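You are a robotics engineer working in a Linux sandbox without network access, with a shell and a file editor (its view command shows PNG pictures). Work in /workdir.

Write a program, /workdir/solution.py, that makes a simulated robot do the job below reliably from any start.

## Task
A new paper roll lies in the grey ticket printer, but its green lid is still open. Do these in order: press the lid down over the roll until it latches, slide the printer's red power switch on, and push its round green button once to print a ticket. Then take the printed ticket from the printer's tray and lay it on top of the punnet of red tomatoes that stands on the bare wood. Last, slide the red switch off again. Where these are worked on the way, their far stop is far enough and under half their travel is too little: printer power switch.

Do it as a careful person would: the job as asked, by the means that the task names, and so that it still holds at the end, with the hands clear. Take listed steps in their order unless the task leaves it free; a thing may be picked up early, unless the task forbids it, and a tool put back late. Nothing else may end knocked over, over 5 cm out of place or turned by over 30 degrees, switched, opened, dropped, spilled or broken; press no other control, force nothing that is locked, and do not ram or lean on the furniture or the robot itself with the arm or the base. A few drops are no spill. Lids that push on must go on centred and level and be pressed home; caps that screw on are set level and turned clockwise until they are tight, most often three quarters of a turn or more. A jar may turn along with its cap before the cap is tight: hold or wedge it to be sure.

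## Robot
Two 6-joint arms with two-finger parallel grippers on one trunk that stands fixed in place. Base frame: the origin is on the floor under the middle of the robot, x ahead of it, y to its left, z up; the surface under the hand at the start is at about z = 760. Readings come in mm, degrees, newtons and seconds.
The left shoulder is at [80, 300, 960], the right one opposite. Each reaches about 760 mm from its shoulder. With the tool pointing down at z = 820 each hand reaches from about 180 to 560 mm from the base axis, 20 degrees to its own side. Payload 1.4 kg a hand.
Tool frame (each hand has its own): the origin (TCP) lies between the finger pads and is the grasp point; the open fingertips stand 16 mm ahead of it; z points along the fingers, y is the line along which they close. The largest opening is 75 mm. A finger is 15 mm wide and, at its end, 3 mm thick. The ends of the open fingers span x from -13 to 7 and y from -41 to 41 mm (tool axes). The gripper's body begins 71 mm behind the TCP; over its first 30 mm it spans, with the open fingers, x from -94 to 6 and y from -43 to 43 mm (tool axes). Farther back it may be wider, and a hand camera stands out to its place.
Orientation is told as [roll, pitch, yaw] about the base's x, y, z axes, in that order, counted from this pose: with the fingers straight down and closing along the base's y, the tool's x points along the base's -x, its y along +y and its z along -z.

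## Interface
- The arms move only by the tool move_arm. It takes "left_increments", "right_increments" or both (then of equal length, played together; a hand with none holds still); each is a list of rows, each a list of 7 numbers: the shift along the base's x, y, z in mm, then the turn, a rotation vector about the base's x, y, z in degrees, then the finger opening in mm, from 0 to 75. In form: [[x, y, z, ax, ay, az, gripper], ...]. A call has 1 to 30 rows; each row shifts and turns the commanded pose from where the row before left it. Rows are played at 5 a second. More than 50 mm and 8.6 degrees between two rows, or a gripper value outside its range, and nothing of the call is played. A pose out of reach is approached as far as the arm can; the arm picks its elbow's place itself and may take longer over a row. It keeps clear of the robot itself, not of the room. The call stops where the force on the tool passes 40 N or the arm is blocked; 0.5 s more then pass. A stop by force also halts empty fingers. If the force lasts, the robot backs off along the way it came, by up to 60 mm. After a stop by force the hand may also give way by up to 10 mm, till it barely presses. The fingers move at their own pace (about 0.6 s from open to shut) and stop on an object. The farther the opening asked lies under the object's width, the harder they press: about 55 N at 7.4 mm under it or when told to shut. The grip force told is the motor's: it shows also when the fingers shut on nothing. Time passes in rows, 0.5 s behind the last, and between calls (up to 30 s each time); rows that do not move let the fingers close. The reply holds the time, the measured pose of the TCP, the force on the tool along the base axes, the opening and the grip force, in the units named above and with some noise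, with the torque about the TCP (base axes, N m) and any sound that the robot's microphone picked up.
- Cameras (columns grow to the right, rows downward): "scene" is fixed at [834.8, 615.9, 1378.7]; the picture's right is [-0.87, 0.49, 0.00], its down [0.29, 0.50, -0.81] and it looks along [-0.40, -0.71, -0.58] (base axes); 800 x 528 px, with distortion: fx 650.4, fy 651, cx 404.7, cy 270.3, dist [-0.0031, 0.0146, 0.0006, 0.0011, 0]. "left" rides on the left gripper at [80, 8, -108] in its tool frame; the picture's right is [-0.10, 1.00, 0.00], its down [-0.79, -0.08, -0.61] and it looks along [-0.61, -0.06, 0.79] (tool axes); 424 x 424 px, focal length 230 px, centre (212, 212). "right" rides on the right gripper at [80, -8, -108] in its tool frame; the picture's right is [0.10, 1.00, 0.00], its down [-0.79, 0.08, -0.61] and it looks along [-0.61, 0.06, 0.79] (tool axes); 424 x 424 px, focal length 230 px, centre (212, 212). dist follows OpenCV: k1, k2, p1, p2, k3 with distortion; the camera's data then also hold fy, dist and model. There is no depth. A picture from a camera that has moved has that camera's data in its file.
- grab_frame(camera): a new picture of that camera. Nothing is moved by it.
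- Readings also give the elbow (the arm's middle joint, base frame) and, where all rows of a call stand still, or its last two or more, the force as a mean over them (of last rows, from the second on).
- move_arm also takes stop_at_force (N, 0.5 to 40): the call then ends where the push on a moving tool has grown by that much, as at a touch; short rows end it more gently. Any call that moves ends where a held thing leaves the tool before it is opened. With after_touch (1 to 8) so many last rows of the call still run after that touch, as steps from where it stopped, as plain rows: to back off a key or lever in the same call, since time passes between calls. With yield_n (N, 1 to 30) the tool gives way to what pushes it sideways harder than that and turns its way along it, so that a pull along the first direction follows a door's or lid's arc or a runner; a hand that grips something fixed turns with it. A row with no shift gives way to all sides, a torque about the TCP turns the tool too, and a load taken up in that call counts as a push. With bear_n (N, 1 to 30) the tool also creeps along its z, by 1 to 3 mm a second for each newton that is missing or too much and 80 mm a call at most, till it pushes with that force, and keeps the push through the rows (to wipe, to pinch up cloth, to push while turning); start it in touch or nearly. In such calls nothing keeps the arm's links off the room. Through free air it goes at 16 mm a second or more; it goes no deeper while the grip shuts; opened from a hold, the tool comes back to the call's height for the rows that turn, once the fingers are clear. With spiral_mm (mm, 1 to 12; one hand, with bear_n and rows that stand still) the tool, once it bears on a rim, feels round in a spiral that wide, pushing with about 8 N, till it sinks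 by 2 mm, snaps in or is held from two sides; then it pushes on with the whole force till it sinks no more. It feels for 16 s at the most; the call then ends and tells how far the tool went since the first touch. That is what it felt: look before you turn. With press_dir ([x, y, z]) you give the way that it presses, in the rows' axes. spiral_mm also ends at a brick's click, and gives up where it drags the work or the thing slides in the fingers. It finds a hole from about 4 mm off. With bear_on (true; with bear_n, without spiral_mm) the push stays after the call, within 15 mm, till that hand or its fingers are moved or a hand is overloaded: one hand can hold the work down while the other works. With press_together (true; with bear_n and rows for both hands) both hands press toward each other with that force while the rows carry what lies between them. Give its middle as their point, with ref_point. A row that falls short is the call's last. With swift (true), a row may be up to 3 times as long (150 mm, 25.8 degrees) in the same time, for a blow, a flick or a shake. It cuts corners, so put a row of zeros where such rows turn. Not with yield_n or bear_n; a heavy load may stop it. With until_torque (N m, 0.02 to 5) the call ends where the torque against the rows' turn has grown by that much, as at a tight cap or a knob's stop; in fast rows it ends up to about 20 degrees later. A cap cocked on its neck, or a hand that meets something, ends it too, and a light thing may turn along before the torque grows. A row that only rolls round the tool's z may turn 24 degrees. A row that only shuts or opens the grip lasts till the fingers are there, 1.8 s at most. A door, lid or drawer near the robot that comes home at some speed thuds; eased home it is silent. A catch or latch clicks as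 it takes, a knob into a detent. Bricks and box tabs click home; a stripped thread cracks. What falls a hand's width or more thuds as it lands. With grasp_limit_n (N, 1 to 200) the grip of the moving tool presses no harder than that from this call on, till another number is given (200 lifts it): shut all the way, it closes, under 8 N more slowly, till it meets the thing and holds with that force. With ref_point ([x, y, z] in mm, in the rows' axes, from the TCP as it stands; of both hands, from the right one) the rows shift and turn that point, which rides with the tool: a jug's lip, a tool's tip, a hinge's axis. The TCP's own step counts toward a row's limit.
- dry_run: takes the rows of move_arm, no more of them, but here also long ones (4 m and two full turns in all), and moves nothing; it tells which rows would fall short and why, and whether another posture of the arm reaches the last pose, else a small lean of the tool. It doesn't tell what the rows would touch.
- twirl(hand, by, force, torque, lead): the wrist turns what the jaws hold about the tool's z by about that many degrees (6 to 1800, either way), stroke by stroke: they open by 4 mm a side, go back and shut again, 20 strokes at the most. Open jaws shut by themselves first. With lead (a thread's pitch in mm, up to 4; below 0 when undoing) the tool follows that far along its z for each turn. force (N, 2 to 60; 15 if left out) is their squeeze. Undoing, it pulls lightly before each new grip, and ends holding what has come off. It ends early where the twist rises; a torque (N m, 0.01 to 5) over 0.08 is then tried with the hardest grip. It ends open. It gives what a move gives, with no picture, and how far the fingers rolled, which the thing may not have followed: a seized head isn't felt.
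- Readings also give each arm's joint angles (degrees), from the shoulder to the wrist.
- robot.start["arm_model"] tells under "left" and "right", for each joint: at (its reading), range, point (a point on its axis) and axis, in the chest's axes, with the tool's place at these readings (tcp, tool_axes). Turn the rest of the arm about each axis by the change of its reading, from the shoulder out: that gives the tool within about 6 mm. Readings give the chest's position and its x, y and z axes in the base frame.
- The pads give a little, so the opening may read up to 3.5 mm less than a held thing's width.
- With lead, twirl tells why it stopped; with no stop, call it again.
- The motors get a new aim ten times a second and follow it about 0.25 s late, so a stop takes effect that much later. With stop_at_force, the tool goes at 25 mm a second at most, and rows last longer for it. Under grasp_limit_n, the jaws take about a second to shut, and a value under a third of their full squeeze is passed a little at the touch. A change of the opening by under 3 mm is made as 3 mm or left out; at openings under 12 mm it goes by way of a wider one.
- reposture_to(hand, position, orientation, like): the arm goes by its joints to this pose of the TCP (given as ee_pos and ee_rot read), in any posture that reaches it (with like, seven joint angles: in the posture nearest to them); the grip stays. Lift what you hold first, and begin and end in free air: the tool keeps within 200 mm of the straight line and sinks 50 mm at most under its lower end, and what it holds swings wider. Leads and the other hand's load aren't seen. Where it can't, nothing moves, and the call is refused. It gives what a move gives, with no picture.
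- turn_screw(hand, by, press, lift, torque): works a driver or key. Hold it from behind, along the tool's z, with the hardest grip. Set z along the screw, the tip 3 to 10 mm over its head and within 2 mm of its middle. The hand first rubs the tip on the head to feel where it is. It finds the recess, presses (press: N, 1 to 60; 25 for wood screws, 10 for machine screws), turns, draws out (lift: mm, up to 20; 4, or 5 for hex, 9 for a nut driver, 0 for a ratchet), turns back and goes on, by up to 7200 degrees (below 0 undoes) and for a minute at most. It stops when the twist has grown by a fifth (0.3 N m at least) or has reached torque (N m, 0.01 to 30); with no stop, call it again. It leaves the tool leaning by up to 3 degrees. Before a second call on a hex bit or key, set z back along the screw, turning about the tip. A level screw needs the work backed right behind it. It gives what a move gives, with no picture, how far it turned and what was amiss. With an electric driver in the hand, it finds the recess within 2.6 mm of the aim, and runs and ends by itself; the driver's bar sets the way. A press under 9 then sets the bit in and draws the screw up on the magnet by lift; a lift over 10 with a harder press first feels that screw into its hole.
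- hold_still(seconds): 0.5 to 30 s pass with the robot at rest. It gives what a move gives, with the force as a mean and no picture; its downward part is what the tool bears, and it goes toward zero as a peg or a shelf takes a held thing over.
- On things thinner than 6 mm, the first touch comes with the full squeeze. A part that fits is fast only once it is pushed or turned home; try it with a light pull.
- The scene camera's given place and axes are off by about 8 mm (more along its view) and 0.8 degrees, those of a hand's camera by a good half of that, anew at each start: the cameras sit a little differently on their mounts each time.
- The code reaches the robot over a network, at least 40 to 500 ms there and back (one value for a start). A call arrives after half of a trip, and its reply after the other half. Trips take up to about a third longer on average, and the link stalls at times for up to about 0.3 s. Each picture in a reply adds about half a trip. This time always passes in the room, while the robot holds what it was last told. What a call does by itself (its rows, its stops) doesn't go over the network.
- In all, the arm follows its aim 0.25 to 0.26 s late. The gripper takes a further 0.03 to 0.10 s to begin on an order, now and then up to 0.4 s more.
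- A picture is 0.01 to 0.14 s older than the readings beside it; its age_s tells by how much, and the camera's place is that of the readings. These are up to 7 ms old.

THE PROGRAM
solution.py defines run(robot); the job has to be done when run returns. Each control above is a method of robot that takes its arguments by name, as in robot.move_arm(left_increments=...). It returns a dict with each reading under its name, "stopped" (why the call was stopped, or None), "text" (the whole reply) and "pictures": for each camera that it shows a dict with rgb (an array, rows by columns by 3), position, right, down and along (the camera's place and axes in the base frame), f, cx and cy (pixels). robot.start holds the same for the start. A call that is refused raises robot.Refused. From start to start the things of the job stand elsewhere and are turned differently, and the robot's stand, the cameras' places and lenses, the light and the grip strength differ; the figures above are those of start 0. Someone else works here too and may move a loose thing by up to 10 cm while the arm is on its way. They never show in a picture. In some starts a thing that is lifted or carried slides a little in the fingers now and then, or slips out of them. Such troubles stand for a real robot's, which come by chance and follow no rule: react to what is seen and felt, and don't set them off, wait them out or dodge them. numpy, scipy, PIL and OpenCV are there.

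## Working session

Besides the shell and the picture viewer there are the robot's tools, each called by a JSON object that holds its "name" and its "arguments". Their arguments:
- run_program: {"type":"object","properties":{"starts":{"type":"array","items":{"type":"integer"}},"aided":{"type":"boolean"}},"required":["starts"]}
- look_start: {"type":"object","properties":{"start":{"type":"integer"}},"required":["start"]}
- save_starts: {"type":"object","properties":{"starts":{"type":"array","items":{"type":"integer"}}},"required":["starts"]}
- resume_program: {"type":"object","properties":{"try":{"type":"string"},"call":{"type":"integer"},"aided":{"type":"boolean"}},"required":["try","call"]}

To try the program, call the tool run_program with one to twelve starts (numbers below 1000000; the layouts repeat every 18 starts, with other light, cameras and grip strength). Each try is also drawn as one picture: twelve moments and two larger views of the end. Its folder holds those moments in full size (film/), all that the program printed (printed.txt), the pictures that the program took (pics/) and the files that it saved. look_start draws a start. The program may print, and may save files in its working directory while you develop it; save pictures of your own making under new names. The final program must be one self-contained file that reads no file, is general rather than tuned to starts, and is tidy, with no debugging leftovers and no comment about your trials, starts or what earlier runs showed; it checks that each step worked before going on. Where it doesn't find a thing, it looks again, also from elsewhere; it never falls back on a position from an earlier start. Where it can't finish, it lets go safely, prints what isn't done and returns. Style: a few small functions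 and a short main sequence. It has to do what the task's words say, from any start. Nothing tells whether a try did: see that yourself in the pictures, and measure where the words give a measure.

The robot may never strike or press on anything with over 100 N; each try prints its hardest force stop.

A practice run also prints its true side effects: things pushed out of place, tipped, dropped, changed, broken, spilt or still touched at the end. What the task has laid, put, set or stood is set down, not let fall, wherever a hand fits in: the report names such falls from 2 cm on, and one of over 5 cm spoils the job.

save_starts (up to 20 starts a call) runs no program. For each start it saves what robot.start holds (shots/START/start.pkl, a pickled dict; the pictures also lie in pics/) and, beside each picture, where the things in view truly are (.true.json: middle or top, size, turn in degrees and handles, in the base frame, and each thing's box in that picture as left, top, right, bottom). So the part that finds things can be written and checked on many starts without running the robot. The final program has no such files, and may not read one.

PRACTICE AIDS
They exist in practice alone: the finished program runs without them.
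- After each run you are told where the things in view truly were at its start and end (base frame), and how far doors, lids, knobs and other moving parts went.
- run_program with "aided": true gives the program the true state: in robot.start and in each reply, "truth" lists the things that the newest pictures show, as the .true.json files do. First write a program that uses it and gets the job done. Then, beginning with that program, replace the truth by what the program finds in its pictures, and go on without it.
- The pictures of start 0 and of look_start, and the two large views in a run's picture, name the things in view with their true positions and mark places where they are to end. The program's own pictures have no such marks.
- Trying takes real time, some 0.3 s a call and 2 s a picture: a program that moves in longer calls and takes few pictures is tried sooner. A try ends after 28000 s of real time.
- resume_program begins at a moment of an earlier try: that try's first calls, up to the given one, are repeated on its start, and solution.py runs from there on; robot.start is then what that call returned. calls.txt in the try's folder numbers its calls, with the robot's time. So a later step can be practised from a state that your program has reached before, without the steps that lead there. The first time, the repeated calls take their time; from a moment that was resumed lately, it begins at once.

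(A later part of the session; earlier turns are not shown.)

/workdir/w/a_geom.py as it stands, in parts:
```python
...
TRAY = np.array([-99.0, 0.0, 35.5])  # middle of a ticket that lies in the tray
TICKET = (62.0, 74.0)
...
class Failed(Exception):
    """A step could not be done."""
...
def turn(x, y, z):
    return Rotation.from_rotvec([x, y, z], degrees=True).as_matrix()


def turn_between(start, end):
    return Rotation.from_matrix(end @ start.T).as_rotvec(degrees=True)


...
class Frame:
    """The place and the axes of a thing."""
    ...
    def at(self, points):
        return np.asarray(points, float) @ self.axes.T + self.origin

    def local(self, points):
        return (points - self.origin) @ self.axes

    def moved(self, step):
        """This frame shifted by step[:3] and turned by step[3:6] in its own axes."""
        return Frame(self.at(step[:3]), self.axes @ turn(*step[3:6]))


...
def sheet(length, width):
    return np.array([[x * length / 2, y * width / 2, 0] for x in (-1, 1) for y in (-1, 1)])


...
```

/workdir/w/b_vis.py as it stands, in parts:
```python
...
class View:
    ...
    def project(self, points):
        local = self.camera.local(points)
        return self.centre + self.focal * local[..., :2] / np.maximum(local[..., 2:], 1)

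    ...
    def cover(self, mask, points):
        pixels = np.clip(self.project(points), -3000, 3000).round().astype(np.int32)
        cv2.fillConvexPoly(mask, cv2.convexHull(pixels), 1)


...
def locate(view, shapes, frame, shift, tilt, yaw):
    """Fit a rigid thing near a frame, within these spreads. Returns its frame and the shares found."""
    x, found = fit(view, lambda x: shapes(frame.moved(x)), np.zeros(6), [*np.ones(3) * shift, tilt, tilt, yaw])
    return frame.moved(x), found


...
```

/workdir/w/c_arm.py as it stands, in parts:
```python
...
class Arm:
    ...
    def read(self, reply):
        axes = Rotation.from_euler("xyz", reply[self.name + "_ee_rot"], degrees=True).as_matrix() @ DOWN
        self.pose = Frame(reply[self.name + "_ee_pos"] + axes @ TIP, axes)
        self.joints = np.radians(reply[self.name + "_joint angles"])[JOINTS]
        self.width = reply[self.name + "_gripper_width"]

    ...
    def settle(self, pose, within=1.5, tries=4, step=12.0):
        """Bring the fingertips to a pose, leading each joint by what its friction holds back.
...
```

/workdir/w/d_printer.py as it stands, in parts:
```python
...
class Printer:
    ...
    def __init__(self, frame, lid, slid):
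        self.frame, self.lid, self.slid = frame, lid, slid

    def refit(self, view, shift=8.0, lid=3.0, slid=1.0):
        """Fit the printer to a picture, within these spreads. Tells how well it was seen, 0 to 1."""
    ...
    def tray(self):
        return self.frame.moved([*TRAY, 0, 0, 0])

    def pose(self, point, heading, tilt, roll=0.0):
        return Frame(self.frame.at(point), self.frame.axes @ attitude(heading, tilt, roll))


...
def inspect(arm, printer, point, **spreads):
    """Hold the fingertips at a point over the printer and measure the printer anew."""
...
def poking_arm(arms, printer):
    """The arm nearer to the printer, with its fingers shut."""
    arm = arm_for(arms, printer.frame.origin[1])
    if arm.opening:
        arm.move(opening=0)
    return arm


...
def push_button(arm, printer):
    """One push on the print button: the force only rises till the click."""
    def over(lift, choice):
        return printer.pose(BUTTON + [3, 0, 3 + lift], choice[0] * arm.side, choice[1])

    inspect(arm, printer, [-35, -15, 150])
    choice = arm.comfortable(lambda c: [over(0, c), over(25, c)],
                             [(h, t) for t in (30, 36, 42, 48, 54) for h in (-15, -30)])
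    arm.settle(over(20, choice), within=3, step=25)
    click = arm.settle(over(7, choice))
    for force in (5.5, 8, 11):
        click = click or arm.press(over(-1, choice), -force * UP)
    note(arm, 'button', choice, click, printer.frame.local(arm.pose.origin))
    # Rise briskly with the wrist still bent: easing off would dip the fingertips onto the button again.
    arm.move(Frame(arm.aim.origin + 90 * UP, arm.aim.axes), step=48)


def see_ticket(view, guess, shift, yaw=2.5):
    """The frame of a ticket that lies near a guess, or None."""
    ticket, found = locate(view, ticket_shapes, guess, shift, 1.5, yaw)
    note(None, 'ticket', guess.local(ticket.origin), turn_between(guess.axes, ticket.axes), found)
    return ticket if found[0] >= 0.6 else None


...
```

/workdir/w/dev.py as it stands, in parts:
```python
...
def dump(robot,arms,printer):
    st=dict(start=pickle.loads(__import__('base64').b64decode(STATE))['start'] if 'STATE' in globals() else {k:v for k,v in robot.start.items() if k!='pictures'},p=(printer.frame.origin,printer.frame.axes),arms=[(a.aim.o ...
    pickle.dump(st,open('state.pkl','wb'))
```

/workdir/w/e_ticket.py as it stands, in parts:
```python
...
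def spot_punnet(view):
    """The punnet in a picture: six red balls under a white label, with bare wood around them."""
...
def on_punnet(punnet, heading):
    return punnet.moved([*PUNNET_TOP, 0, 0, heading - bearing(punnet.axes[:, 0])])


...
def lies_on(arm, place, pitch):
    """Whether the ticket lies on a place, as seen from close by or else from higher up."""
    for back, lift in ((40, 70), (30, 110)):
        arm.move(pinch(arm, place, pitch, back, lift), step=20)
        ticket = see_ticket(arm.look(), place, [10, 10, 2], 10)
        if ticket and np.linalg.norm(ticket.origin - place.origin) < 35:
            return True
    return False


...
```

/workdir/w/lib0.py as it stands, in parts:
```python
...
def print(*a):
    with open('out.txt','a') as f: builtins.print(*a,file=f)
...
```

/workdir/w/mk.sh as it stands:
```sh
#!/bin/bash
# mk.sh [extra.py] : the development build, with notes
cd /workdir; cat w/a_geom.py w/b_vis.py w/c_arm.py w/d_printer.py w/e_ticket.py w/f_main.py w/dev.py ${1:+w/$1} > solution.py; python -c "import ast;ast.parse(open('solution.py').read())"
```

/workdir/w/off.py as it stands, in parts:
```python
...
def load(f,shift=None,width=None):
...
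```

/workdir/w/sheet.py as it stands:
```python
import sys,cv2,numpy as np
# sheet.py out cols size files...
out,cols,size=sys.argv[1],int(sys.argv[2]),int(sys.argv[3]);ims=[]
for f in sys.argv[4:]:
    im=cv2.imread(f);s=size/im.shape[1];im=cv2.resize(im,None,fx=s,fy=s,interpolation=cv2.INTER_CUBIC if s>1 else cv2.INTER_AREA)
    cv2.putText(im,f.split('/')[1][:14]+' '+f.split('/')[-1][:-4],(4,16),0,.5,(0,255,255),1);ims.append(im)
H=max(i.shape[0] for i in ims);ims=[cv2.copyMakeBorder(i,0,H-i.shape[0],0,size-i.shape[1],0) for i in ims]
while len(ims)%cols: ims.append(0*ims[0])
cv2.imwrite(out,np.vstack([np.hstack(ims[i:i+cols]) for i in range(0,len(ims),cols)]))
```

{"name": "run_program", "arguments": {"starts": [36,37,38,44,45,49]}}

```text
start 36: the program ran to its end; ended at 122 s after 118 calls; force stops 0; side effects: none; picture: runs/017_start36/film.png
truly, at the start (base frame, mm): printer lid middle [686.0, 20.0, 899.0], turned to 59.6 degrees (shut 0.0, open 105.0); printer power switch middle [573.0, 63.0, 859.0], slid to 0.0 (shut 0.0, open 24.0); print button middle [575.0, -12.0, 856.0], slid to -0.0 (shut 0.0, open 3.0); tomato punnet middle [475.0, -251.0, 793.0], turned -148.0 degrees; scrap tub middle [450.0, -535.0, 825.0], turned -88.0 degrees; tools drawer middle [517.0, -405.0, 651.0], slid to 0.0 (shut 0.0, open 340.0); supplies drawer middle [517.0, 85.0, 651.0], slid to 0.0 (shut 0.0, open 340.0); printer lid release lever middle [631.0, -53.0, 834.0], slid to -0.0 (shut 0.0, open 6.0); ticket printer middle [596.0, 20.0, 806.0], turned -90.0 degrees; ticket roll middle [656.0, 20.0, 814.0], turned 0.0 degrees; label strip middle [750.0, -510.0, 760.0], turned -89.0 degrees; vegetable label middle [750.0, -522.0,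 761.0], turned -89.0 degrees
truly, at the end (base frame, mm): printer lid middle [662.0, 20.0, 857.0], turned to 0.2 degrees (shut 0.0, open 105.0); printer power switch middle [573.0, 63.0, 859.0], slid to -0.0 (shut 0.0, open 24.0); print button middle [575.0, -12.0, 856.0], slid to -0.0 (shut 0.0, open 3.0); tomato punnet middle [475.0, -251.0, 793.0], turned -148.0 degrees; scrap tub middle [450.0, -535.0, 825.0], turned -88.0 degrees; printer lid release lever middle [631.0, -53.0, 834.0], slid to -0.0 (shut 0.0, open 6.0); ticket printer middle [596.0, 20.0, 806.0], turned -90.0 degrees; supplies drawer middle [517.0, 85.0, 651.0], slid to 0.0 (shut 0.0, open 340.0); ticket roll middle [656.0, 20.0, 814.0], turned 0.0 degrees
truly, parts that move: printer lid turns from 0 (shut) to 105 (open) degrees: 59.6 at the start, -0 to 59.6 on the way, 0.2 at the end; printer power switch slides from 0 (shut) to 24 (open) mm: 0 at the start, 0 to 24 on the way, -0 at the end; print button slides from 0 (shut) to 3 (open) mm: -0 at the start, -0 to 3 on the way, -0 at the end; tools drawer slides from 0 (shut) to 340 (open) mm: 0 at the start, 0 to 0 on the way, 0 at the end; supplies drawer slides from 0 (shut) to 340 (open) mm: 0 at the start, 0 to 0 on the way, 0 at the end; printer lid release lever slides from 0 (shut) to 6 (open) mm: -0 at the start, -0 to -0 on the way, -0 at the end; packing scale tare button slides from 0 (shut) to 2 (open) mm: -0 at the start, -0 to -0 on the way, -0 at the end
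All done.

start 37: the program ran to its end; ended at 86 s after 68 calls; force stops 0; side effects: none; picture: runs/017_start37/film.png
truly, at the start (base frame, mm): printer lid middle [636.0, 20.0, 899.0], turned to 59.6 degrees (shut 0.0, open 105.0); printer power switch middle [523.0, 63.0, 859.0], slid to 0.0 (shut 0.0, open 24.0); print button middle [525.0, -12.0, 856.0], slid to -0.0 (shut 0.0, open 3.0); tomato punnet middle [507.0, -173.0, 793.0], turned 68.0 degrees; scrap tub middle [400.0, -535.0, 825.0], turned -88.0 degrees; tools drawer middle [467.0, -405.0, 651.0], slid to 0.0 (shut 0.0, open 340.0); printer lid release lever middle [581.0, -53.0, 834.0], slid to -0.0 (shut 0.0, open 6.0); supplies drawer middle [467.0, 85.0, 651.0], slid to 0.0 (shut 0.0, open 340.0); ticket printer middle [546.0, 20.0, 806.0], turned -90.0 degrees; ticket roll middle [606.0, 20.0, 814.0], turned 0.0 degrees
truly, at the end (base frame, mm): printer lid middle [612.0, 20.0, 857.0], turned to 0.2 degrees (shut 0.0, open 105.0); printer power switch middle [523.0, 63.0, 859.0], slid to -0.0 (shut 0.0, open 24.0); print button middle [525.0, -12.0, 856.0], slid to -0.0 (shut 0.0, open 3.0); tomato punnet middle [507.0, -173.0, 793.0], turned 68.0 degrees; scrap tub middle [400.0, -535.0, 825.0], turned -88.0 degrees; printer lid release lever middle [581.0, -53.0, 834.0], slid to -0.0 (shut 0.0, open 6.0); ticket printer middle [546.0, 20.0, 806.0], turned -90.0 degrees; ticket roll middle [606.0, 20.0, 814.0], turned 0.0 degrees; label strip middle [700.0, -510.0, 760.0], turned -89.0 degrees; vegetable label middle [700.0, -522.0, 761.0], turned -89.0 degrees
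truly, parts that move: printer lid turns from 0 (shut) to 105 (open) degrees: 59.6 at the start, -0 to 59.6 on the way, 0.2 at the end; printer power switch slides from 0 (shut) to 24 (open) mm: 0 at the start, 0 to 24 on the way, -0 at the end; print button slides from 0 (shut) to 3 (open) mm: -0 at the start, -0 to -0 on the way, -0 at the end; tools drawer slides from 0 (shut) to 340 (open) mm: 0 at the start, 0 to 0 on the way, 0 at the end; printer lid release lever slides from 0 (shut) to 6 (open) mm: -0 at the start, -0 to -0 on the way, -0 at the end; supplies drawer slides from 0 (shut) to 340 (open) mm: 0 at the start, 0 to 0 on the way, 0 at the end; packing scale tare button slides from 0 (shut) to 2 (open) mm: -0 at the start, -0 to -0 on the way, -0 at the end
Trouble on trying to lay the ticket on the punnet: the ticket was lost from view.
Trouble on trying to lay the ticket on the punnet: the ticket was lost from view.
Trouble on trying to lay the ticket on the punnet: the ticket was lost from view.
Not done: lay the ticket on the punnet.

start 38: the program ran to its end; ended at 108 s after 101 calls; force stops 0; side effects: none; picture: runs/017_start38/film.png
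truly, at the start (base frame, mm): printer lid middle [586.0, -30.0, 899.0], turned to 59.6 degrees (shut 0.0, open 105.0); printer power switch middle [473.0, 13.0, 859.0], slid to 0.0 (shut 0.0, open 24.0); print button middle [475.0, -62.0, 856.0], slid to -0.0 (shut 0.0, open 3.0); tomato punnet middle [574.0, -230.0, 793.0], turned -136.0 degrees; printer lid release lever middle [531.0, -103.0, 834.0], slid to -0.0 (shut 0.0, open 6.0); scrap tub middle [350.0, -585.0, 825.0], turned -88.0 degrees; ticket printer middle [496.0, -30.0, 806.0], turned -90.0 degrees; ticket roll middle [556.0, -30.0, 814.0], turned 0.0 degrees; label strip middle [650.0, -560.0, 760.0], turned -89.0 degrees; vegetable label middle [650.0, -572.0, 761.0], turned -89.0 degrees
truly, at the end (base frame, mm): printer lid middle [562.0, -30.0, 857.0], turned to 0.2 degrees (shut 0.0, open 105.0); printer power switch middle [473.0, 13.0, 859.0], slid to -0.0 (shut 0.0, open 24.0); print button middle [475.0, -62.0, 856.0], slid to -0.0 (shut 0.0, open 3.0); tomato punnet middle [574.0, -230.0, 793.0], turned -136.0 degrees; printer lid release lever middle [531.0, -103.0, 834.0], slid to -0.0 (shut 0.0, open 6.0); scrap tub middle [350.0, -585.0, 825.0], turned -88.0 degrees; ticket printer middle [497.0, -30.0, 806.0], turned -90.0 degrees; ticket roll middle [556.0, -30.0, 814.0], turned 0.0 degrees; label strip middle [650.0, -560.0, 760.0], turned -89.0 degrees; vegetable label middle [650.0, -572.0, 761.0], turned -89.0 degrees
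truly, parts that move: printer lid turns from 0 (shut) to 105 (open) degrees: 59.6 at the start, -0 to 59.6 on the way, 0.2 at the end; printer power switch slides from 0 (shut) to 24 (open) mm: 0 at the start, 0 to 24 on the way, -0 at the end; print button slides from 0 (shut) to 3 (open) mm: -0 at the start, -0 to 3 on the way, -0 at the end; printer lid release lever slides from 0 (shut) to 6 (open) mm: -0 at the start, -0 to -0 on the way, -0 at the end; packing scale tare button slides from 0 (shut) to 2 (open) mm: -0 at the start, -0 to -0 on the way, -0 at the end; supplies drawer slides from 0 (shut) to 340 (open) mm: 0 at the start, 0 to 0 on the way, 0 at the end
All done.

start 44: the program ran to its end; ended at 99 s after 99 calls; force stops 0; side effects: none; picture: runs/017_start44/film.png
truly, at the start (base frame, mm): printer lid middle [636.0, 70.0, 899.0], turned to 59.6 degrees (shut 0.0, open 105.0); printer power switch middle [523.0, 113.0, 859.0], slid to 0.0 (shut 0.0, open 24.0); print button middle [525.0, 38.0, 856.0], slid to -0.0 (shut 0.0, open 3.0); tomato punnet middle [541.0, -186.0, 793.0], turned -82.0 degrees; scrap tub middle [400.0, -485.0, 825.0], turned -88.0 degrees; tools drawer middle [467.0, -355.0, 651.0], slid to 0.0 (shut 0.0, open 340.0); ticket printer middle [546.0, 70.0, 806.0], turned -90.0 degrees; supplies drawer middle [467.0, 135.0, 651.0], slid to 0.0 (shut 0.0, open 340.0); ticket roll middle [606.0, 70.0, 814.0], turned 0.0 degrees; printer lid release lever middle [581.0, -3.0, 834.0], slid to -0.0 (shut 0.0, open 6.0); label strip middle [700.0, -460.0, 760.0], turned -89.0 degrees; vegetable label middle [700.0, -472.0, 761.0], turned -89.0 degrees; backing paper middle [702.0, -557.0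, 760.0], turned to -0.0 degrees (shut 0.0, open 150.0); vegetable label middle [702.0, -569.0, 761.0], turned -89.0 degrees
truly, at the end (base frame, mm): printer lid middle [612.0, 70.0, 857.0], turned to 0.2 degrees (shut 0.0, open 105.0); printer power switch middle [523.0, 113.0, 859.0], slid to -0.0 (shut 0.0, open 24.0); print button middle [525.0, 38.0, 856.0], slid to -0.0 (shut 0.0, open 3.0); tomato punnet middle [541.0, -186.0, 793.0], turned -82.0 degrees; scrap tub middle [400.0, -485.0, 825.0], turned -88.0 degrees; ticket printer middle [546.0, 70.0, 806.0], turned -90.0 degrees; ticket roll middle [606.0, 70.0, 814.0], turned 0.0 degrees; printer lid release lever middle [581.0, -3.0, 834.0], slid to -0.0 (shut 0.0, open 6.0); label strip middle [700.0, -460.0, 760.0], turned -89.0 degrees; vegetable label middle [700.0, -472.0, 761.0], turned -89.0 degrees
truly, parts that move: printer lid turns from 0 (shut) to 105 (open) degrees: 59.6 at the start, -0 to 59.6 on the way, 0.2 at the end; printer power switch slides from 0 (shut) to 24 (open) mm: 0 at the start, 0 to 24 on the way, -0 at the end; print button slides from 0 (shut) to 3 (open) mm: -0 at the start, -0 to 3 on the way, -0 at the end; tools drawer slides from 0 (shut) to 340 (open) mm: 0 at the start, 0 to 0 on the way, 0 at the end; supplies drawer slides from 0 (shut) to 340 (open) mm: 0 at the start, 0 to 0 on the way, 0 at the end; printer lid release lever slides from 0 (shut) to 6 (open) mm: -0 at the start, -0 to -0 on the way, -0 at the end; backing paper turns from 0 (shut) to 150 (open) degrees: -0 at the start, -0 to -0 on the way, -0 at the end; packing scale tare button slides from 0 (shut) to 2 (open) mm: -0 at the start, -0 to -0 on the way, -0 at the end
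All done.

start 45: the program ran to its end; ended at 94 s after 98 calls; force stops 0; side effects: none; picture: runs/017_start45/film.png
truly, at the start (base frame, mm): printer lid middle [636.0, -30.0, 899.0], turned to 59.6 degrees (shut 0.0, open 105.0); printer power switch middle [523.0, 13.0, 859.0], slid to 0.0 (shut 0.0, open 24.0); print button middle [525.0, -62.0, 856.0], slid to -0.0 (shut 0.0, open 3.0); tomato punnet middle [387.0, -327.0, 793.0], turned 43.0 degrees; printer lid release lever middle [581.0, -103.0, 834.0], slid to -0.0 (shut 0.0, open 6.0); scrap tub middle [400.0, -585.0, 825.0], turned -88.0 degrees; ticket printer middle [546.0, -30.0, 806.0], turned -90.0 degrees; ticket roll middle [606.0, -30.0, 814.0], turned 0.0 degrees; supplies drawer middle [467.0, 35.0, 651.0], slid to 0.0 (shut 0.0, open 340.0); tomato middle [771.0, 257.0, 794.0]; tomato middle [772.0, 173.0, 794.0]; label strip middle [700.0, -560.0, 760.0], turned -89.0 degrees; vegetable label middle [700.0, -572.0, 761.0], turned -89.0 degrees; tomato middle [772.0, 94.0, 794.0]
truly, at the end (base frame, mm): printer lid middle [612.0, -30.0, 857.0], turned to 0.2 degrees (shut 0.0, open 105.0); printer power switch middle [523.0, 13.0, 859.0], slid to -0.0 (shut 0.0, open 24.0); print button middle [525.0, -62.0, 856.0], slid to -0.0 (shut 0.0, open 3.0); tomato punnet middle [387.0, -327.0, 793.0], turned 43.0 degrees; printer lid release lever middle [581.0, -103.0, 834.0], slid to -0.0 (shut 0.0, open 6.0); scrap tub middle [400.0, -585.0, 825.0], turned -88.0 degrees; ticket printer middle [547.0, -30.0, 806.0], turned -90.0 degrees; ticket roll middle [606.0, -30.0, 814.0], turned 0.0 degrees; tomato middle [771.0, 257.0, 794.0]; supplies drawer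 middle [467.0, 35.0, 651.0], slid to 0.0 (shut 0.0, open 340.0); tomato middle [772.0, 173.0, 794.0]
truly, parts that move: printer lid turns from 0 (shut) to 105 (open) degrees: 59.6 at the start, -0 to 59.6 on the way, 0.2 at the end; printer power switch slides from 0 (shut) to 24 (open) mm: 0 at the start, 0 to 24 on the way, -0 at the end; print button slides from 0 (shut) to 3 (open) mm: -0 at the start, -0 to 3 on the way, -0 at the end; printer lid release lever slides from 0 (shut) to 6 (open) mm: -0 at the start, -0 to -0 on the way, -0 at the end; supplies drawer slides from 0 (shut) to 340 (open) mm: 0 at the start, 0 to 0 on the way, 0 at the end; packing scale tare button slides from 0 (shut) to 2 (open) mm: -0 at the start, -0 to -0 on the way, -0 at the end; tools drawer slides from 0 (shut) to 340 (open) mm: 0 at the start, 0 to 0 on the way, 0 at the end
All done.

start 49: the program ran to its end; ended at 101 s after 98 calls; force stops 0; side effects: none; picture: runs/017_start49/film.png
truly, at the start (base frame, mm): printer lid middle [636.0, -30.0, 899.0], turned to 59.6 degrees (shut 0.0, open 105.0); printer power switch middle [523.0, 13.0, 859.0], slid to 0.0 (shut 0.0, open 24.0); print button middle [525.0, -62.0, 856.0], slid to -0.0 (shut 0.0, open 3.0); tomato punnet middle [490.0, -225.0, 793.0], turned -174.0 degrees; scrap tub middle [400.0, -585.0, 825.0], turned -88.0 degrees; ticket printer middle [546.0, -30.0, 806.0], turned -90.0 degrees; ticket roll middle [606.0, -30.0, 814.0], turned 0.0 degrees; tomato middle [757.0, 257.0, 794.0]; tomato middle [758.0, 173.0, 794.0]; label strip middle [700.0, -560.0, 760.0], turned -89.0 degrees; vegetable label middle [700.0, -572.0, 761.0], turned -89.0 degrees; tomato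 middle [758.0, 94.0, 794.0]; tomato middle [832.0, 254.0, 794.0]
truly, at the end (base frame, mm): printer lid middle [612.0, -30.0, 857.0], turned to 0.2 degrees (shut 0.0, open 105.0); printer power switch middle [523.0, 13.0, 859.0], slid to -0.0 (shut 0.0, open 24.0); print button middle [525.0, -62.0, 856.0], slid to -0.0 (shut 0.0, open 3.0); tomato punnet middle [490.0, -225.0, 793.0], turned -175.0 degrees; printer lid release lever middle [581.0, -102.0, 834.0], slid to -0.0 (shut 0.0, open 6.0); scrap tub middle [400.0, -585.0, 825.0], turned -88.0 degrees; ticket printer middle [546.0, -30.0, 806.0], turned -90.0 degrees; ticket roll middle [606.0, -30.0, 814.0], turned 0.0 degrees; tomato middle [757.0, 257.0, 794.0]; tomato middle [758.0, 173.0, 794.0]
truly, parts that move: printer lid turns from 0 (shut) to 105 (open) degrees: 59.6 at the start, -0 to 59.6 on the way, 0.2 at the end; printer power switch slides from 0 (shut) to 24 (open) mm: 0 at the start, 0 to 24 on the way, -0 at the end; print button slides from 0 (shut) to 3 (open) mm: -0 at the start, -0 to 3 on the way, -0 at the end; printer lid release lever slides from 0 (shut) to 6 (open) mm: -0 at the start, -0 to -0 on the way, -0 at the end; packing scale tare button slides from 0 (shut) to 2 (open) mm: -0 at the start, -0 to -0 on the way, -0 at the end; supplies drawer slides from 0 (shut) to 340 (open) mm: 0 at the start, 0 to 0 on the way, 0 at the end
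All done.
```

```bash
cd /workdir; for d in runs/017_*; do echo $d; grep -E "ticket|button|click" $d/out.txt | cut -c1-110 | sed 's/REPLY None//'; done; ls runs/017_start37/pics/*left.png
```

```text
runs/017_start36
l  ['time_s: 20.4', 'heard: click']
l  ['time_s: 32.2', 'heard: click']
- ticket [-6.3, -7.5, -3.5] [-0.3, 1.0, 1.7] [0.4]
- ticket [-5.6, -7.1, -3.3] [0.1, 0.4, 1.0] [0.4]
l  ['time_s: 52.2', 'heard: click']
l button (-15, 36) True [-23.1, -29.0, 97.6]
- ticket [-2.9, 0.1, 1.1] [-0.4, 1.9, -0.7] [1.0]
- ticket [-3.5, 10.0, 7.4] [6.6, 2.9, -3.0] [1.0]
- ticket [3.1, -2.7, -3.4] [1.4, -0.5, -0.2] [1.0]
- ticket [0.8, 3.0, -0.1] [0.4, -0.2, 0.4] [1.0]
- ticket [0.3, 0.6, 0.6] [0.2, -0.1, 0.1] [1.0]
- ticket [-13.0, -3.7, -0.5] [-0.1, -2.2, 2.8] [0.3]
- ticket [14.7, 6.5, 2.0] [-0.2, 0.7, -2.9] [0.8]
l  ['time_s: 115.3', 'heard: click']
runs/017_start37
l  ['time_s: 19.3', 'heard: click']
l  ['time_s: 29.4', 'heard: click']
- ticket [-6.0, -7.2, -3.3] [0.4, 1.0, 0.6] [0.4]
- ticket [33.8, 12.0, -25.9] [-0.3, 8.4, -0.2] [0.8]
- ticket [11.9, -21.3, 7.5] [-1.9, -0.1, 6.7] [0.5]
- ticket [2.2, -18.4, -0.9] [-1.7, -0.1, 7.8] [0.4]
- ticket [2.5, -18.8, -0.5] [-1.7, -0.1, 7.5] [0.4]
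l  ['time_s: 79.8', 'heard: click']
runs/017_start38
r  ['time_s: 19.0', 'heard: click']
r  ['time_s: 32.3', 'heard: click']
- ticket [6.8, 0.1, 6.1] [-0.1, 0.4, 0.4] [0.3]
- ticket [4.0, 2.7, 6.5] [0.0, 0.1, -0.0] [0.3]
r  ['time_s: 43.0', 'heard: click']
r button (-15, 30) True [-22.6, -33.5, 100.0]
- ticket [-3.1, -0.2, 1.2] [0.5, 1.4, 0.2] [1.0]
- ticket [-4.6, -4.6, -0.4] [0.6, 1.6, 0.5] [1.0]
- ticket [2.0, -2.0, -0.2] [0.1, -0.3, -0.0] [1.0]
- ticket [1.8, 0.9, -0.1] [0.4, -0.1, -0.1] [1.0]
- ticket [10.6, 0.7, 12.3] [-0.6, -0.6, 0.2] [0.4]
- ticket [8.6, 2.2, 1.0] [-0.3, 1.1, -1.0] [0.8]
r  ['time_s: 101.3', 'heard: click']
runs/017_start44
l  ['time_s: 18.2', 'heard: click']
l  ['time_s: 28.2', 'heard: click']
- ticket [-6.7, -8.8, -2.8] [0.5, 1.7, 2.9] [0.4]
- ticket [-6.9, -10.0, -2.3] [0.4, 0.7, 1.3] [0.4]
l  ['time_s: 40.3', 'heard: click']
l button (-15, 30) True [-22.9, -30.0, 99.0]
- ticket [-2.7, 0.3, 0.9] [-0.4, 1.9, -0.6] [1.0]
- ticket [-6.8, 2.0, 3.8] [1.1, 2.4, 2.3] [1.0]
- ticket [2.7, -1.0, -0.5] [0.2, -0.2, 0.2] [1.0]
- ticket [1.6, 1.2, 0.3] [0.4, -0.0, -0.1] [1.0]
- ticket [18.8, 8.2, 8.4] [-1.8, 5.3, 3.6] [0.4]
- ticket [-1.4, 5.8, 2.8] [0.2, -4.0, -4.3] [0.5]
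- ticket [5.7, 5.0, 0.0] [0.2, 1.8, 0.1] [0.7]
l  ['time_s: 93.3', 'heard: click']
runs/017_start45
r  ['time_s: 17.8', 'heard: click']
r  ['time_s: 29.6', 'heard: click']
- ticket [2.7, -3.6, 17.0] [1.2, -3.6, 1.6] [0.5]
- ticket [-1.2, -0.9, 13.2] [-0.6, 0.3, 0.6] [0.4]
r  ['time_s: 38.6', 'heard: click']
r button (-15, 30) True [-21.2, -35.1, 98.4]
- ticket [-0.9, -0.1, -0.3] [-0.7, 1.7, -0.2] [1.0]
- ticket [1.1, -2.2, -3.8] [-0.9, 1.0, 0.3] [1.0]
- ticket [2.5, -2.0, -0.1] [-0.1, -0.3, -0.4] [1.0]
- ticket [-0.3, 2.0, 1.0] [0.3, -0.1, 0.2] [1.0]
- ticket [-17.0, 8.5, 1.3] [-0.1, -0.6, 0.5] [0.3]
- ticket [5.1, -5.1, -0.7] [3.6, 1.7, -0.7] [0.8]
r  ['time_s: 87.9', 'heard: click']
runs/017_start49
r  ['time_s: 20.1', 'heard: click']
r  ['time_s: 30.6', 'heard: click']
- ticket [0.8, -3.4, 16.0] [0.6, -4.9, 0.7] [0.5]
- ticket [4.3, 3.0, 6.7] [-0.2, 0.1, 0.2] [0.3]
r  ['time_s: 43.0', 'heard: click']
r button (-15, 30) True [-22.6, -36.2, 97.6]
- ticket [-1.7, -0.1, 0.1] [-0.2, 1.8, -0.0] [1.0]
- ticket [-6.3, -4.1, -1.4] [0.5, 1.5, 0.7] [1.0]
- ticket [0.8, -4.1, 0.2] [-0.2, -0.3, -0.4] [1.0]
- ticket [-0.0, 2.0, -0.0] [0.2, -0.0, 0.2] [1.0]
- ticket [-9.6, -4.2, -3.5] [-1.1, -0.6, 1.5] [0.3]
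- ticket [9.8, 4.8, -0.9] [-1.7, 1.9, -0.9] [0.8]
r  ['time_s: 94.3', 'heard: click']
runs/017_start37/pics/000_left.png
runs/017_start37/pics/002_left.png
runs/017_start37/pics/012_left.png
runs/017_start37/pics/022_left.png
runs/017_start37/pics/025_left.png
runs/017_start37/pics/036_left.png
runs/017_start37/pics/039_left.png
runs/017_start37/pics/042_left.png
runs/017_start37/pics/068_left.png
runs/017_start37/pics/078_left.png
```

```bash
cd /workdir; ls runs/017_start44/pics/*.png | xargs -n1 basename | tr '\n' ' '; python w/sheet.py w/z.png 4 390 runs/017_start37/pics/{039,042}_left.png $(ls runs/017_start37/pics/*_right.png | sed -n 3,4p) $(ls runs/017_start44/pics/*_right.png | sed -n '6p;10,11p') $(ls runs/017_start36/pics/*_right.png | sed -n '7p')
```

```text
000_left.png 000_right.png 000_scene.png 002_left.png 004_right.png 005_scene.png 012_left.png 022_left.png 025_left.png 035_left.png 039_left.png 042_left.png 045_left.png 055_left.png 058_scene.png 061_right.png 064_right.png 067_right.png 076_right.png 080_right.png 084_right.png 086_right.png 096_right.png 098_right.png 103_left.png 113_left.png 
```

View /workdir/w/z.png

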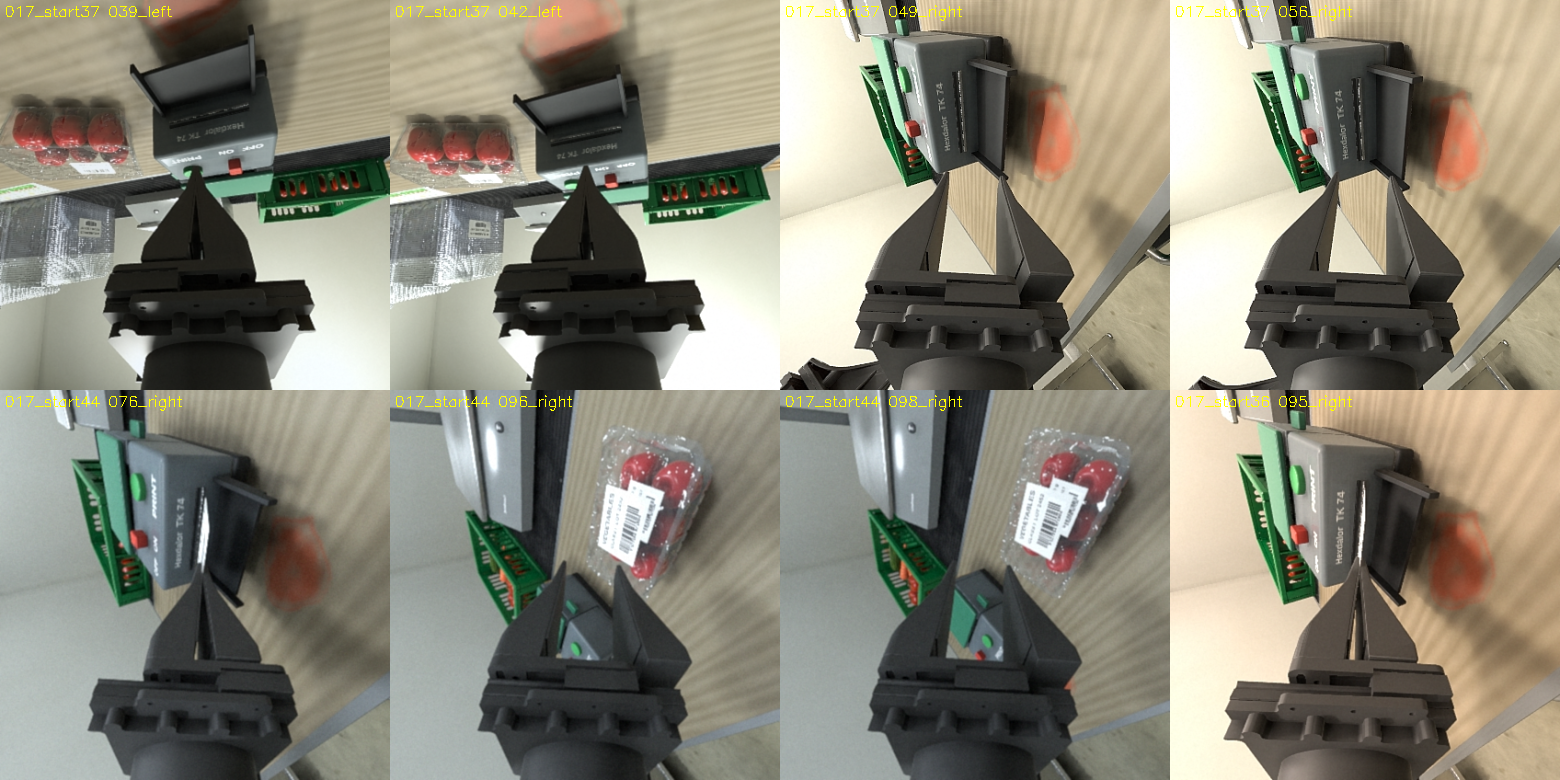

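```bash
cd /workdir; cat > w/t15.py <<'P'
exec(open('w/off.py').read())
import re
from multiprocessing import Pool
def one(d):
    o=open(d+'/out.txt').read()
    frames=[(m[0],np.array(eval(m[1])),np.array(eval(m[2]))) for m in re.findall(r'(\w) inspect (\[.*?\]) (\[.*?\])',o)]
    P=Frame(np.median([f[1] for f in frames],0),turn(*np.median([f[2] for f in frames],0)))
    res=[]
    for f in sorted(glob.glob(d+'/pics/*t.png')):
        if int(f.split('/')[-1][:3])<6: continue
        v=load(f,np.zeros(3),0)
        tr=P.moved([*TRAY,0,0,0]);px=v.project(tr.at(sheet(*TICKET)))
        if px.min()<0 or px.max()>424 or np.linalg.norm(tr.origin-v.camera.origin)>260: continue
        for sh in (5,12):
            t,found=locate(v,ticket_shapes,tr,sh,1.5,2.5)
            m=np.zeros_like(v.hidden);v.cover(m,t.at(sheet(54,66)));m[v.hidden>0]=0
            w=v.maps['white']
            if m.sum()<50: continue
            ring=np.zeros_like(v.hidden);v.cover(ring,t.at(sheet(86,98)));inn=np.zeros_like(ring);v.cover(inn,t.at(sheet(68,80)))
            r=w[(ring>0)&(inn==0)&(v.hidden==0)]
            res.append((f,sh,found[0],np.percentile(w[m>0],25),np.median(w[m>0]),np.median(w[v.hidden==0]),np.median(w[v.hidden>0]),np.median(r)))
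    return res
with Pool(8) as p: R=sum(p.map(one,sorted(glob.glob('runs/01[457]_*'))),[])
pickle.dump(R,open('w/t15.pkl','wb'))
P
timeout 550 python w/t15.py; cat > w/t16.py <<'P'
import pickle,numpy as np,matplotlib;matplotlib.use('Agg');import matplotlib.pyplot as plt
R=pickle.load(open('w/t15.pkl','rb'));A=np.array([r[2:] for r in R]);print(A.shape)
f,ax=plt.subplots(1,4,figsize=(15,4.5))
for a,(n,y) in zip(ax,[('abs q25',A[:,1]),('q25 - scene',A[:,1]-A[:,3]),('q25 - fingers',A[:,1]-A[:,4]),('q25 - ring',A[:,1]-A[:,5])]): a.plot(A[:,0],y,'.');a.set_title(n);a.grid()
plt.tight_layout();plt.savefig('w/z.png',dpi=90)
P
python w/t16.py
```

```text
Traceback (most recent call last):
  File "/workdir/w/t16.py", line 1, in <module>
    import pickle,numpy as np,matplotlib;matplotlib.use('Agg');import matplotlib.pyplot as plt
    ^^^^^^^^^^^^^^^^^^^^^^^^^^^^^^^^^^^^
ModuleNotFoundError: No module named 'matplotlib'
```

```bash
cd /workdir; cat > w/t16.py <<'P'
import pickle,numpy as np,cv2
R=pickle.load(open('w/t15.pkl','rb'));A=np.array([r[2:] for r in R]);print(A.shape)
ims=[]
for n,y in [('abs q25',A[:,1]),('q25 - scene',A[:,1]-A[:,3]),('q25 - fingers',A[:,1]-A[:,4]),('q25 - ring',A[:,1]-A[:,5])]:
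    im=np.full((360,340,3),255,np.uint8);lo,hi=y.min()-.1,y.max()+.1
    Y=lambda v:int(340-(v-lo)/(hi-lo)*320)
    for g in np.arange(np.ceil(lo*2)/2,hi,.5): cv2.line(im,(30,Y(g)),(330,Y(g)),(220,220,220));cv2.putText(im,f'{g:.1f}',(0,Y(g)+4),0,.4,(0,0,0))
    cv2.line(im,(30+180,0),(30+180,360),(0,0,255))
    for a,b in zip(A[:,0],y): cv2.circle(im,(int(30+a*300),Y(b)),2,(160,0,0),-1)
    cv2.putText(im,n,(40,14),0,.5,(0,0,0));ims.append(im)
cv2.imwrite('w/z.png',np.hstack(ims))
P
python w/t16.py
```

```text
(202, 6)
```

View /workdir/w/z.png

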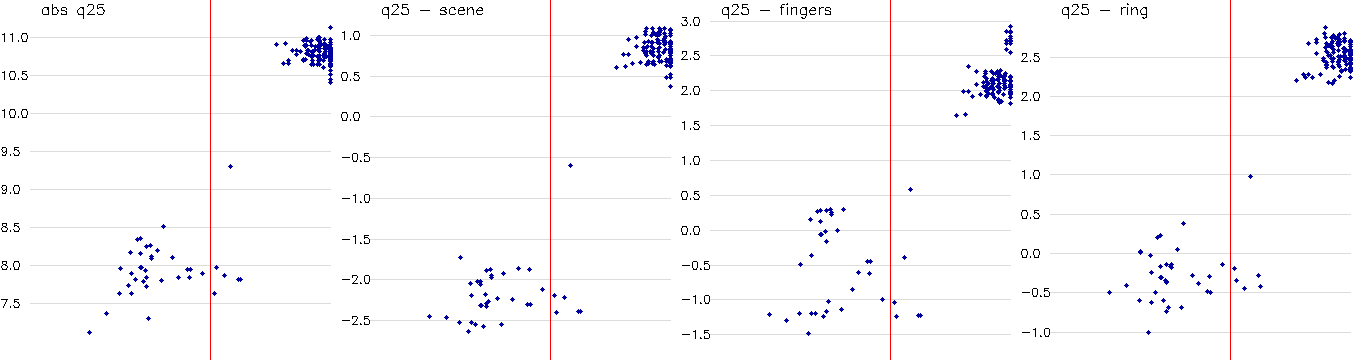

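```bash
cd /workdir; python - <<'P'
def sub(f,a,b,n=1):
    s=open(f).read(); assert s.count(a)>=1,(f,a); open(f,'w').write(s.replace(a,b) if n==0 else s.replace(a,b,n))
d='w/d_printer.py'
s=open(d).read();s=s[:s.index('def see_ticket')]+'''def see_ticket(view, guess, shift, yaw=2.5, rim=0.6):
    """The frame of a ticket near a guess, or None. It has to be white and show this share of its rim."""
    ticket, found = locate(view, ticket_shapes, guess, shift, 1.5, yaw)
    inside = np.zeros_like(view.hidden)
    view.cover(inside, ticket.at(0.88 * sheet(*TICKET)))
    white, clear = view.maps["white"], view.hidden == 0
    face = white[clear & (inside > 0)] > np.median(white[clear]) - 0.1
    note(None, 'ticket', guess.local(ticket.origin), turn_between(guess.axes, ticket.axes), found[0], face.mean())
    return ticket if found[0] >= rim and face.sum() > 0.75 * face.size else None


def ticket_in_tray(arm, printer):
    return any(see_ticket(inspect(arm, printer, point), printer.tray(), shift)
               for point, shift in (([-115, 0, 140], 4), ([-135, 20 * arm.side, 130], 10)))


def print_ticket(arms, printer):
    """Push the button, unless an earlier push has brought a ticket."""
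    arm = poking_arm(arms, printer)
    if printer.pushed and ticket_in_tray(arm, printer):
        return
    push_button(arm, printer)
    if not ticket_in_tray(arm, printer):
        raise Failed("no ticket came out")


'''
open(d,'w').write(s)
sub(d,'''        self.frame, self.lid, self.slid = frame, lid, slid
''','''        self.frame, self.lid, self.slid = frame, lid, slid
        self.pushed = False
''')
sub(d,'''    click = arm.settle(over(7, choice))
''','''    printer.pushed = True
    click = arm.settle(over(7, choice))
''')
sub('w/e_ticket.py','place, [10, 10, 2], 10)','place, [10, 10, 2], yaw=10, rim=0.45)')
P
cat > w/t14.py <<'P'
exec(open('w/off.py').read())
import re
L=[]
def note(a,*x):
    if x[0]=='ticket': L.append((round(x[3],2),round(x[4],2)))
for d in sorted(glob.glob('runs/01[57]_*')):
    o=open(d+'/out.txt').read()
    m=re.search(r'r punnet (-?\d+) (\d+)',o)
    if not m: continue
    head=float(m.group(1))
    fs=sorted(glob.glob(d+'/pics/*_right.png'))
    for i,f in enumerate(fs):
        if i<5: continue
        v=load(f,np.zeros(3),0)
        if v.pose.origin[2]>900 and abs(v.pose.axes[2,1])>.5:
            p=spot_punnet(v)
            if p: break
    place=on_punnet(p,head);L.clear()
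    r=[bool(see_ticket(load(f,np.zeros(3),w),place,[10,10,2],10,.45)) for f,w in ((fs[i],0),(fs[i+1],0),(fs[i+3],36))]
    print(d[5:],r,np.array(L).tolist())
P
python w/t14.py; w/mk.sh
```

```text
015_start20 [False, False, True] [[0.23, 0.78], [0.34, 0.56], [0.85, 1.0]]
015_start26 [False, False, True] [[0.39, 0.82], [0.41, 0.8], [0.7, 0.99]]
015_start27 [True, False, True] [[0.47, 0.91], [0.37, 0.88], [0.84, 1.0]]
015_start31 [False, False, True] [[0.34, 0.89], [0.42, 0.54], [0.82, 1.0]]
015_start32 [False, False, True] [[0.28, 0.71], [0.45, 0.92], [0.81, 1.0]]
015_start33 [False, False, True] [[0.13, 0.65], [0.43, 0.69], [0.78, 1.0]]
015_start34 [False, False, True] [[0.43, 1.0], [0.4, 0.78], [0.79, 1.0]]
015_start35 [False, True, True] [[0.22, 0.96], [0.48, 0.9], [0.81, 1.0]]
017_start36 [False, False, True] [[0.14, 0.63], [0.27, 0.77], [0.82, 1.0]]
017_start38 [False, False, True] [[0.3, 0.77], [0.25, 0.53], [0.78, 1.0]]
017_start44 [False, False, True] [[0.35, 0.76], [0.31, 0.78], [0.62, 0.97]]
017_start45 [False, False, True] [[0.42, 0.84], [0.37, 0.83], [0.84, 1.0]]
017_start49 [False, False, True] [[0.37, 0.88], [0.47, 0.59], [0.82, 1.0]]
```

```bash
cd /workdir; python - <<'P'
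def sub(f,a,b):
    s=open(f).read(); assert a in s,(f,a); open(f,'w').write(s.replace(a,b))
d='w/d_printer.py'
sub(d,'''yaw=2.5, rim=0.6):
    """The frame of a ticket near a guess, or None. It has to be white and show this share of its rim."""''','''yaw=2.5):
    """The frame of a ticket near a guess, or None. It has to show most of its outline and be white."""''')
sub(d,'found[0] >= rim and','found[0] >= 0.55 and')
sub('w/e_ticket.py',', yaw=10, rim=0.45)',', yaw=10)')
P
w/mk.sh; grep -n "def see_ticket" -A 10 solution.py
```

```text
656:def see_ticket(view, guess, shift, yaw=2.5):
657-    """The frame of a ticket near a guess, or None. It has to show most of its outline and be white."""
658-    ticket, found = locate(view, ticket_shapes, guess, shift, 1.5, yaw)
659-    inside = np.zeros_like(view.hidden)
660-    view.cover(inside, ticket.at(0.88 * sheet(*TICKET)))
661-    white, clear = view.maps["white"], view.hidden == 0
662-    face = white[clear & (inside > 0)] > np.median(white[clear]) - 0.1
663-    note(None, 'ticket', guess.local(ticket.origin), turn_between(guess.axes, ticket.axes), found[0], face.mean())
664-    return ticket if found[0] >= 0.55 and face.sum() > 0.75 * face.size else None
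665-
666-
```

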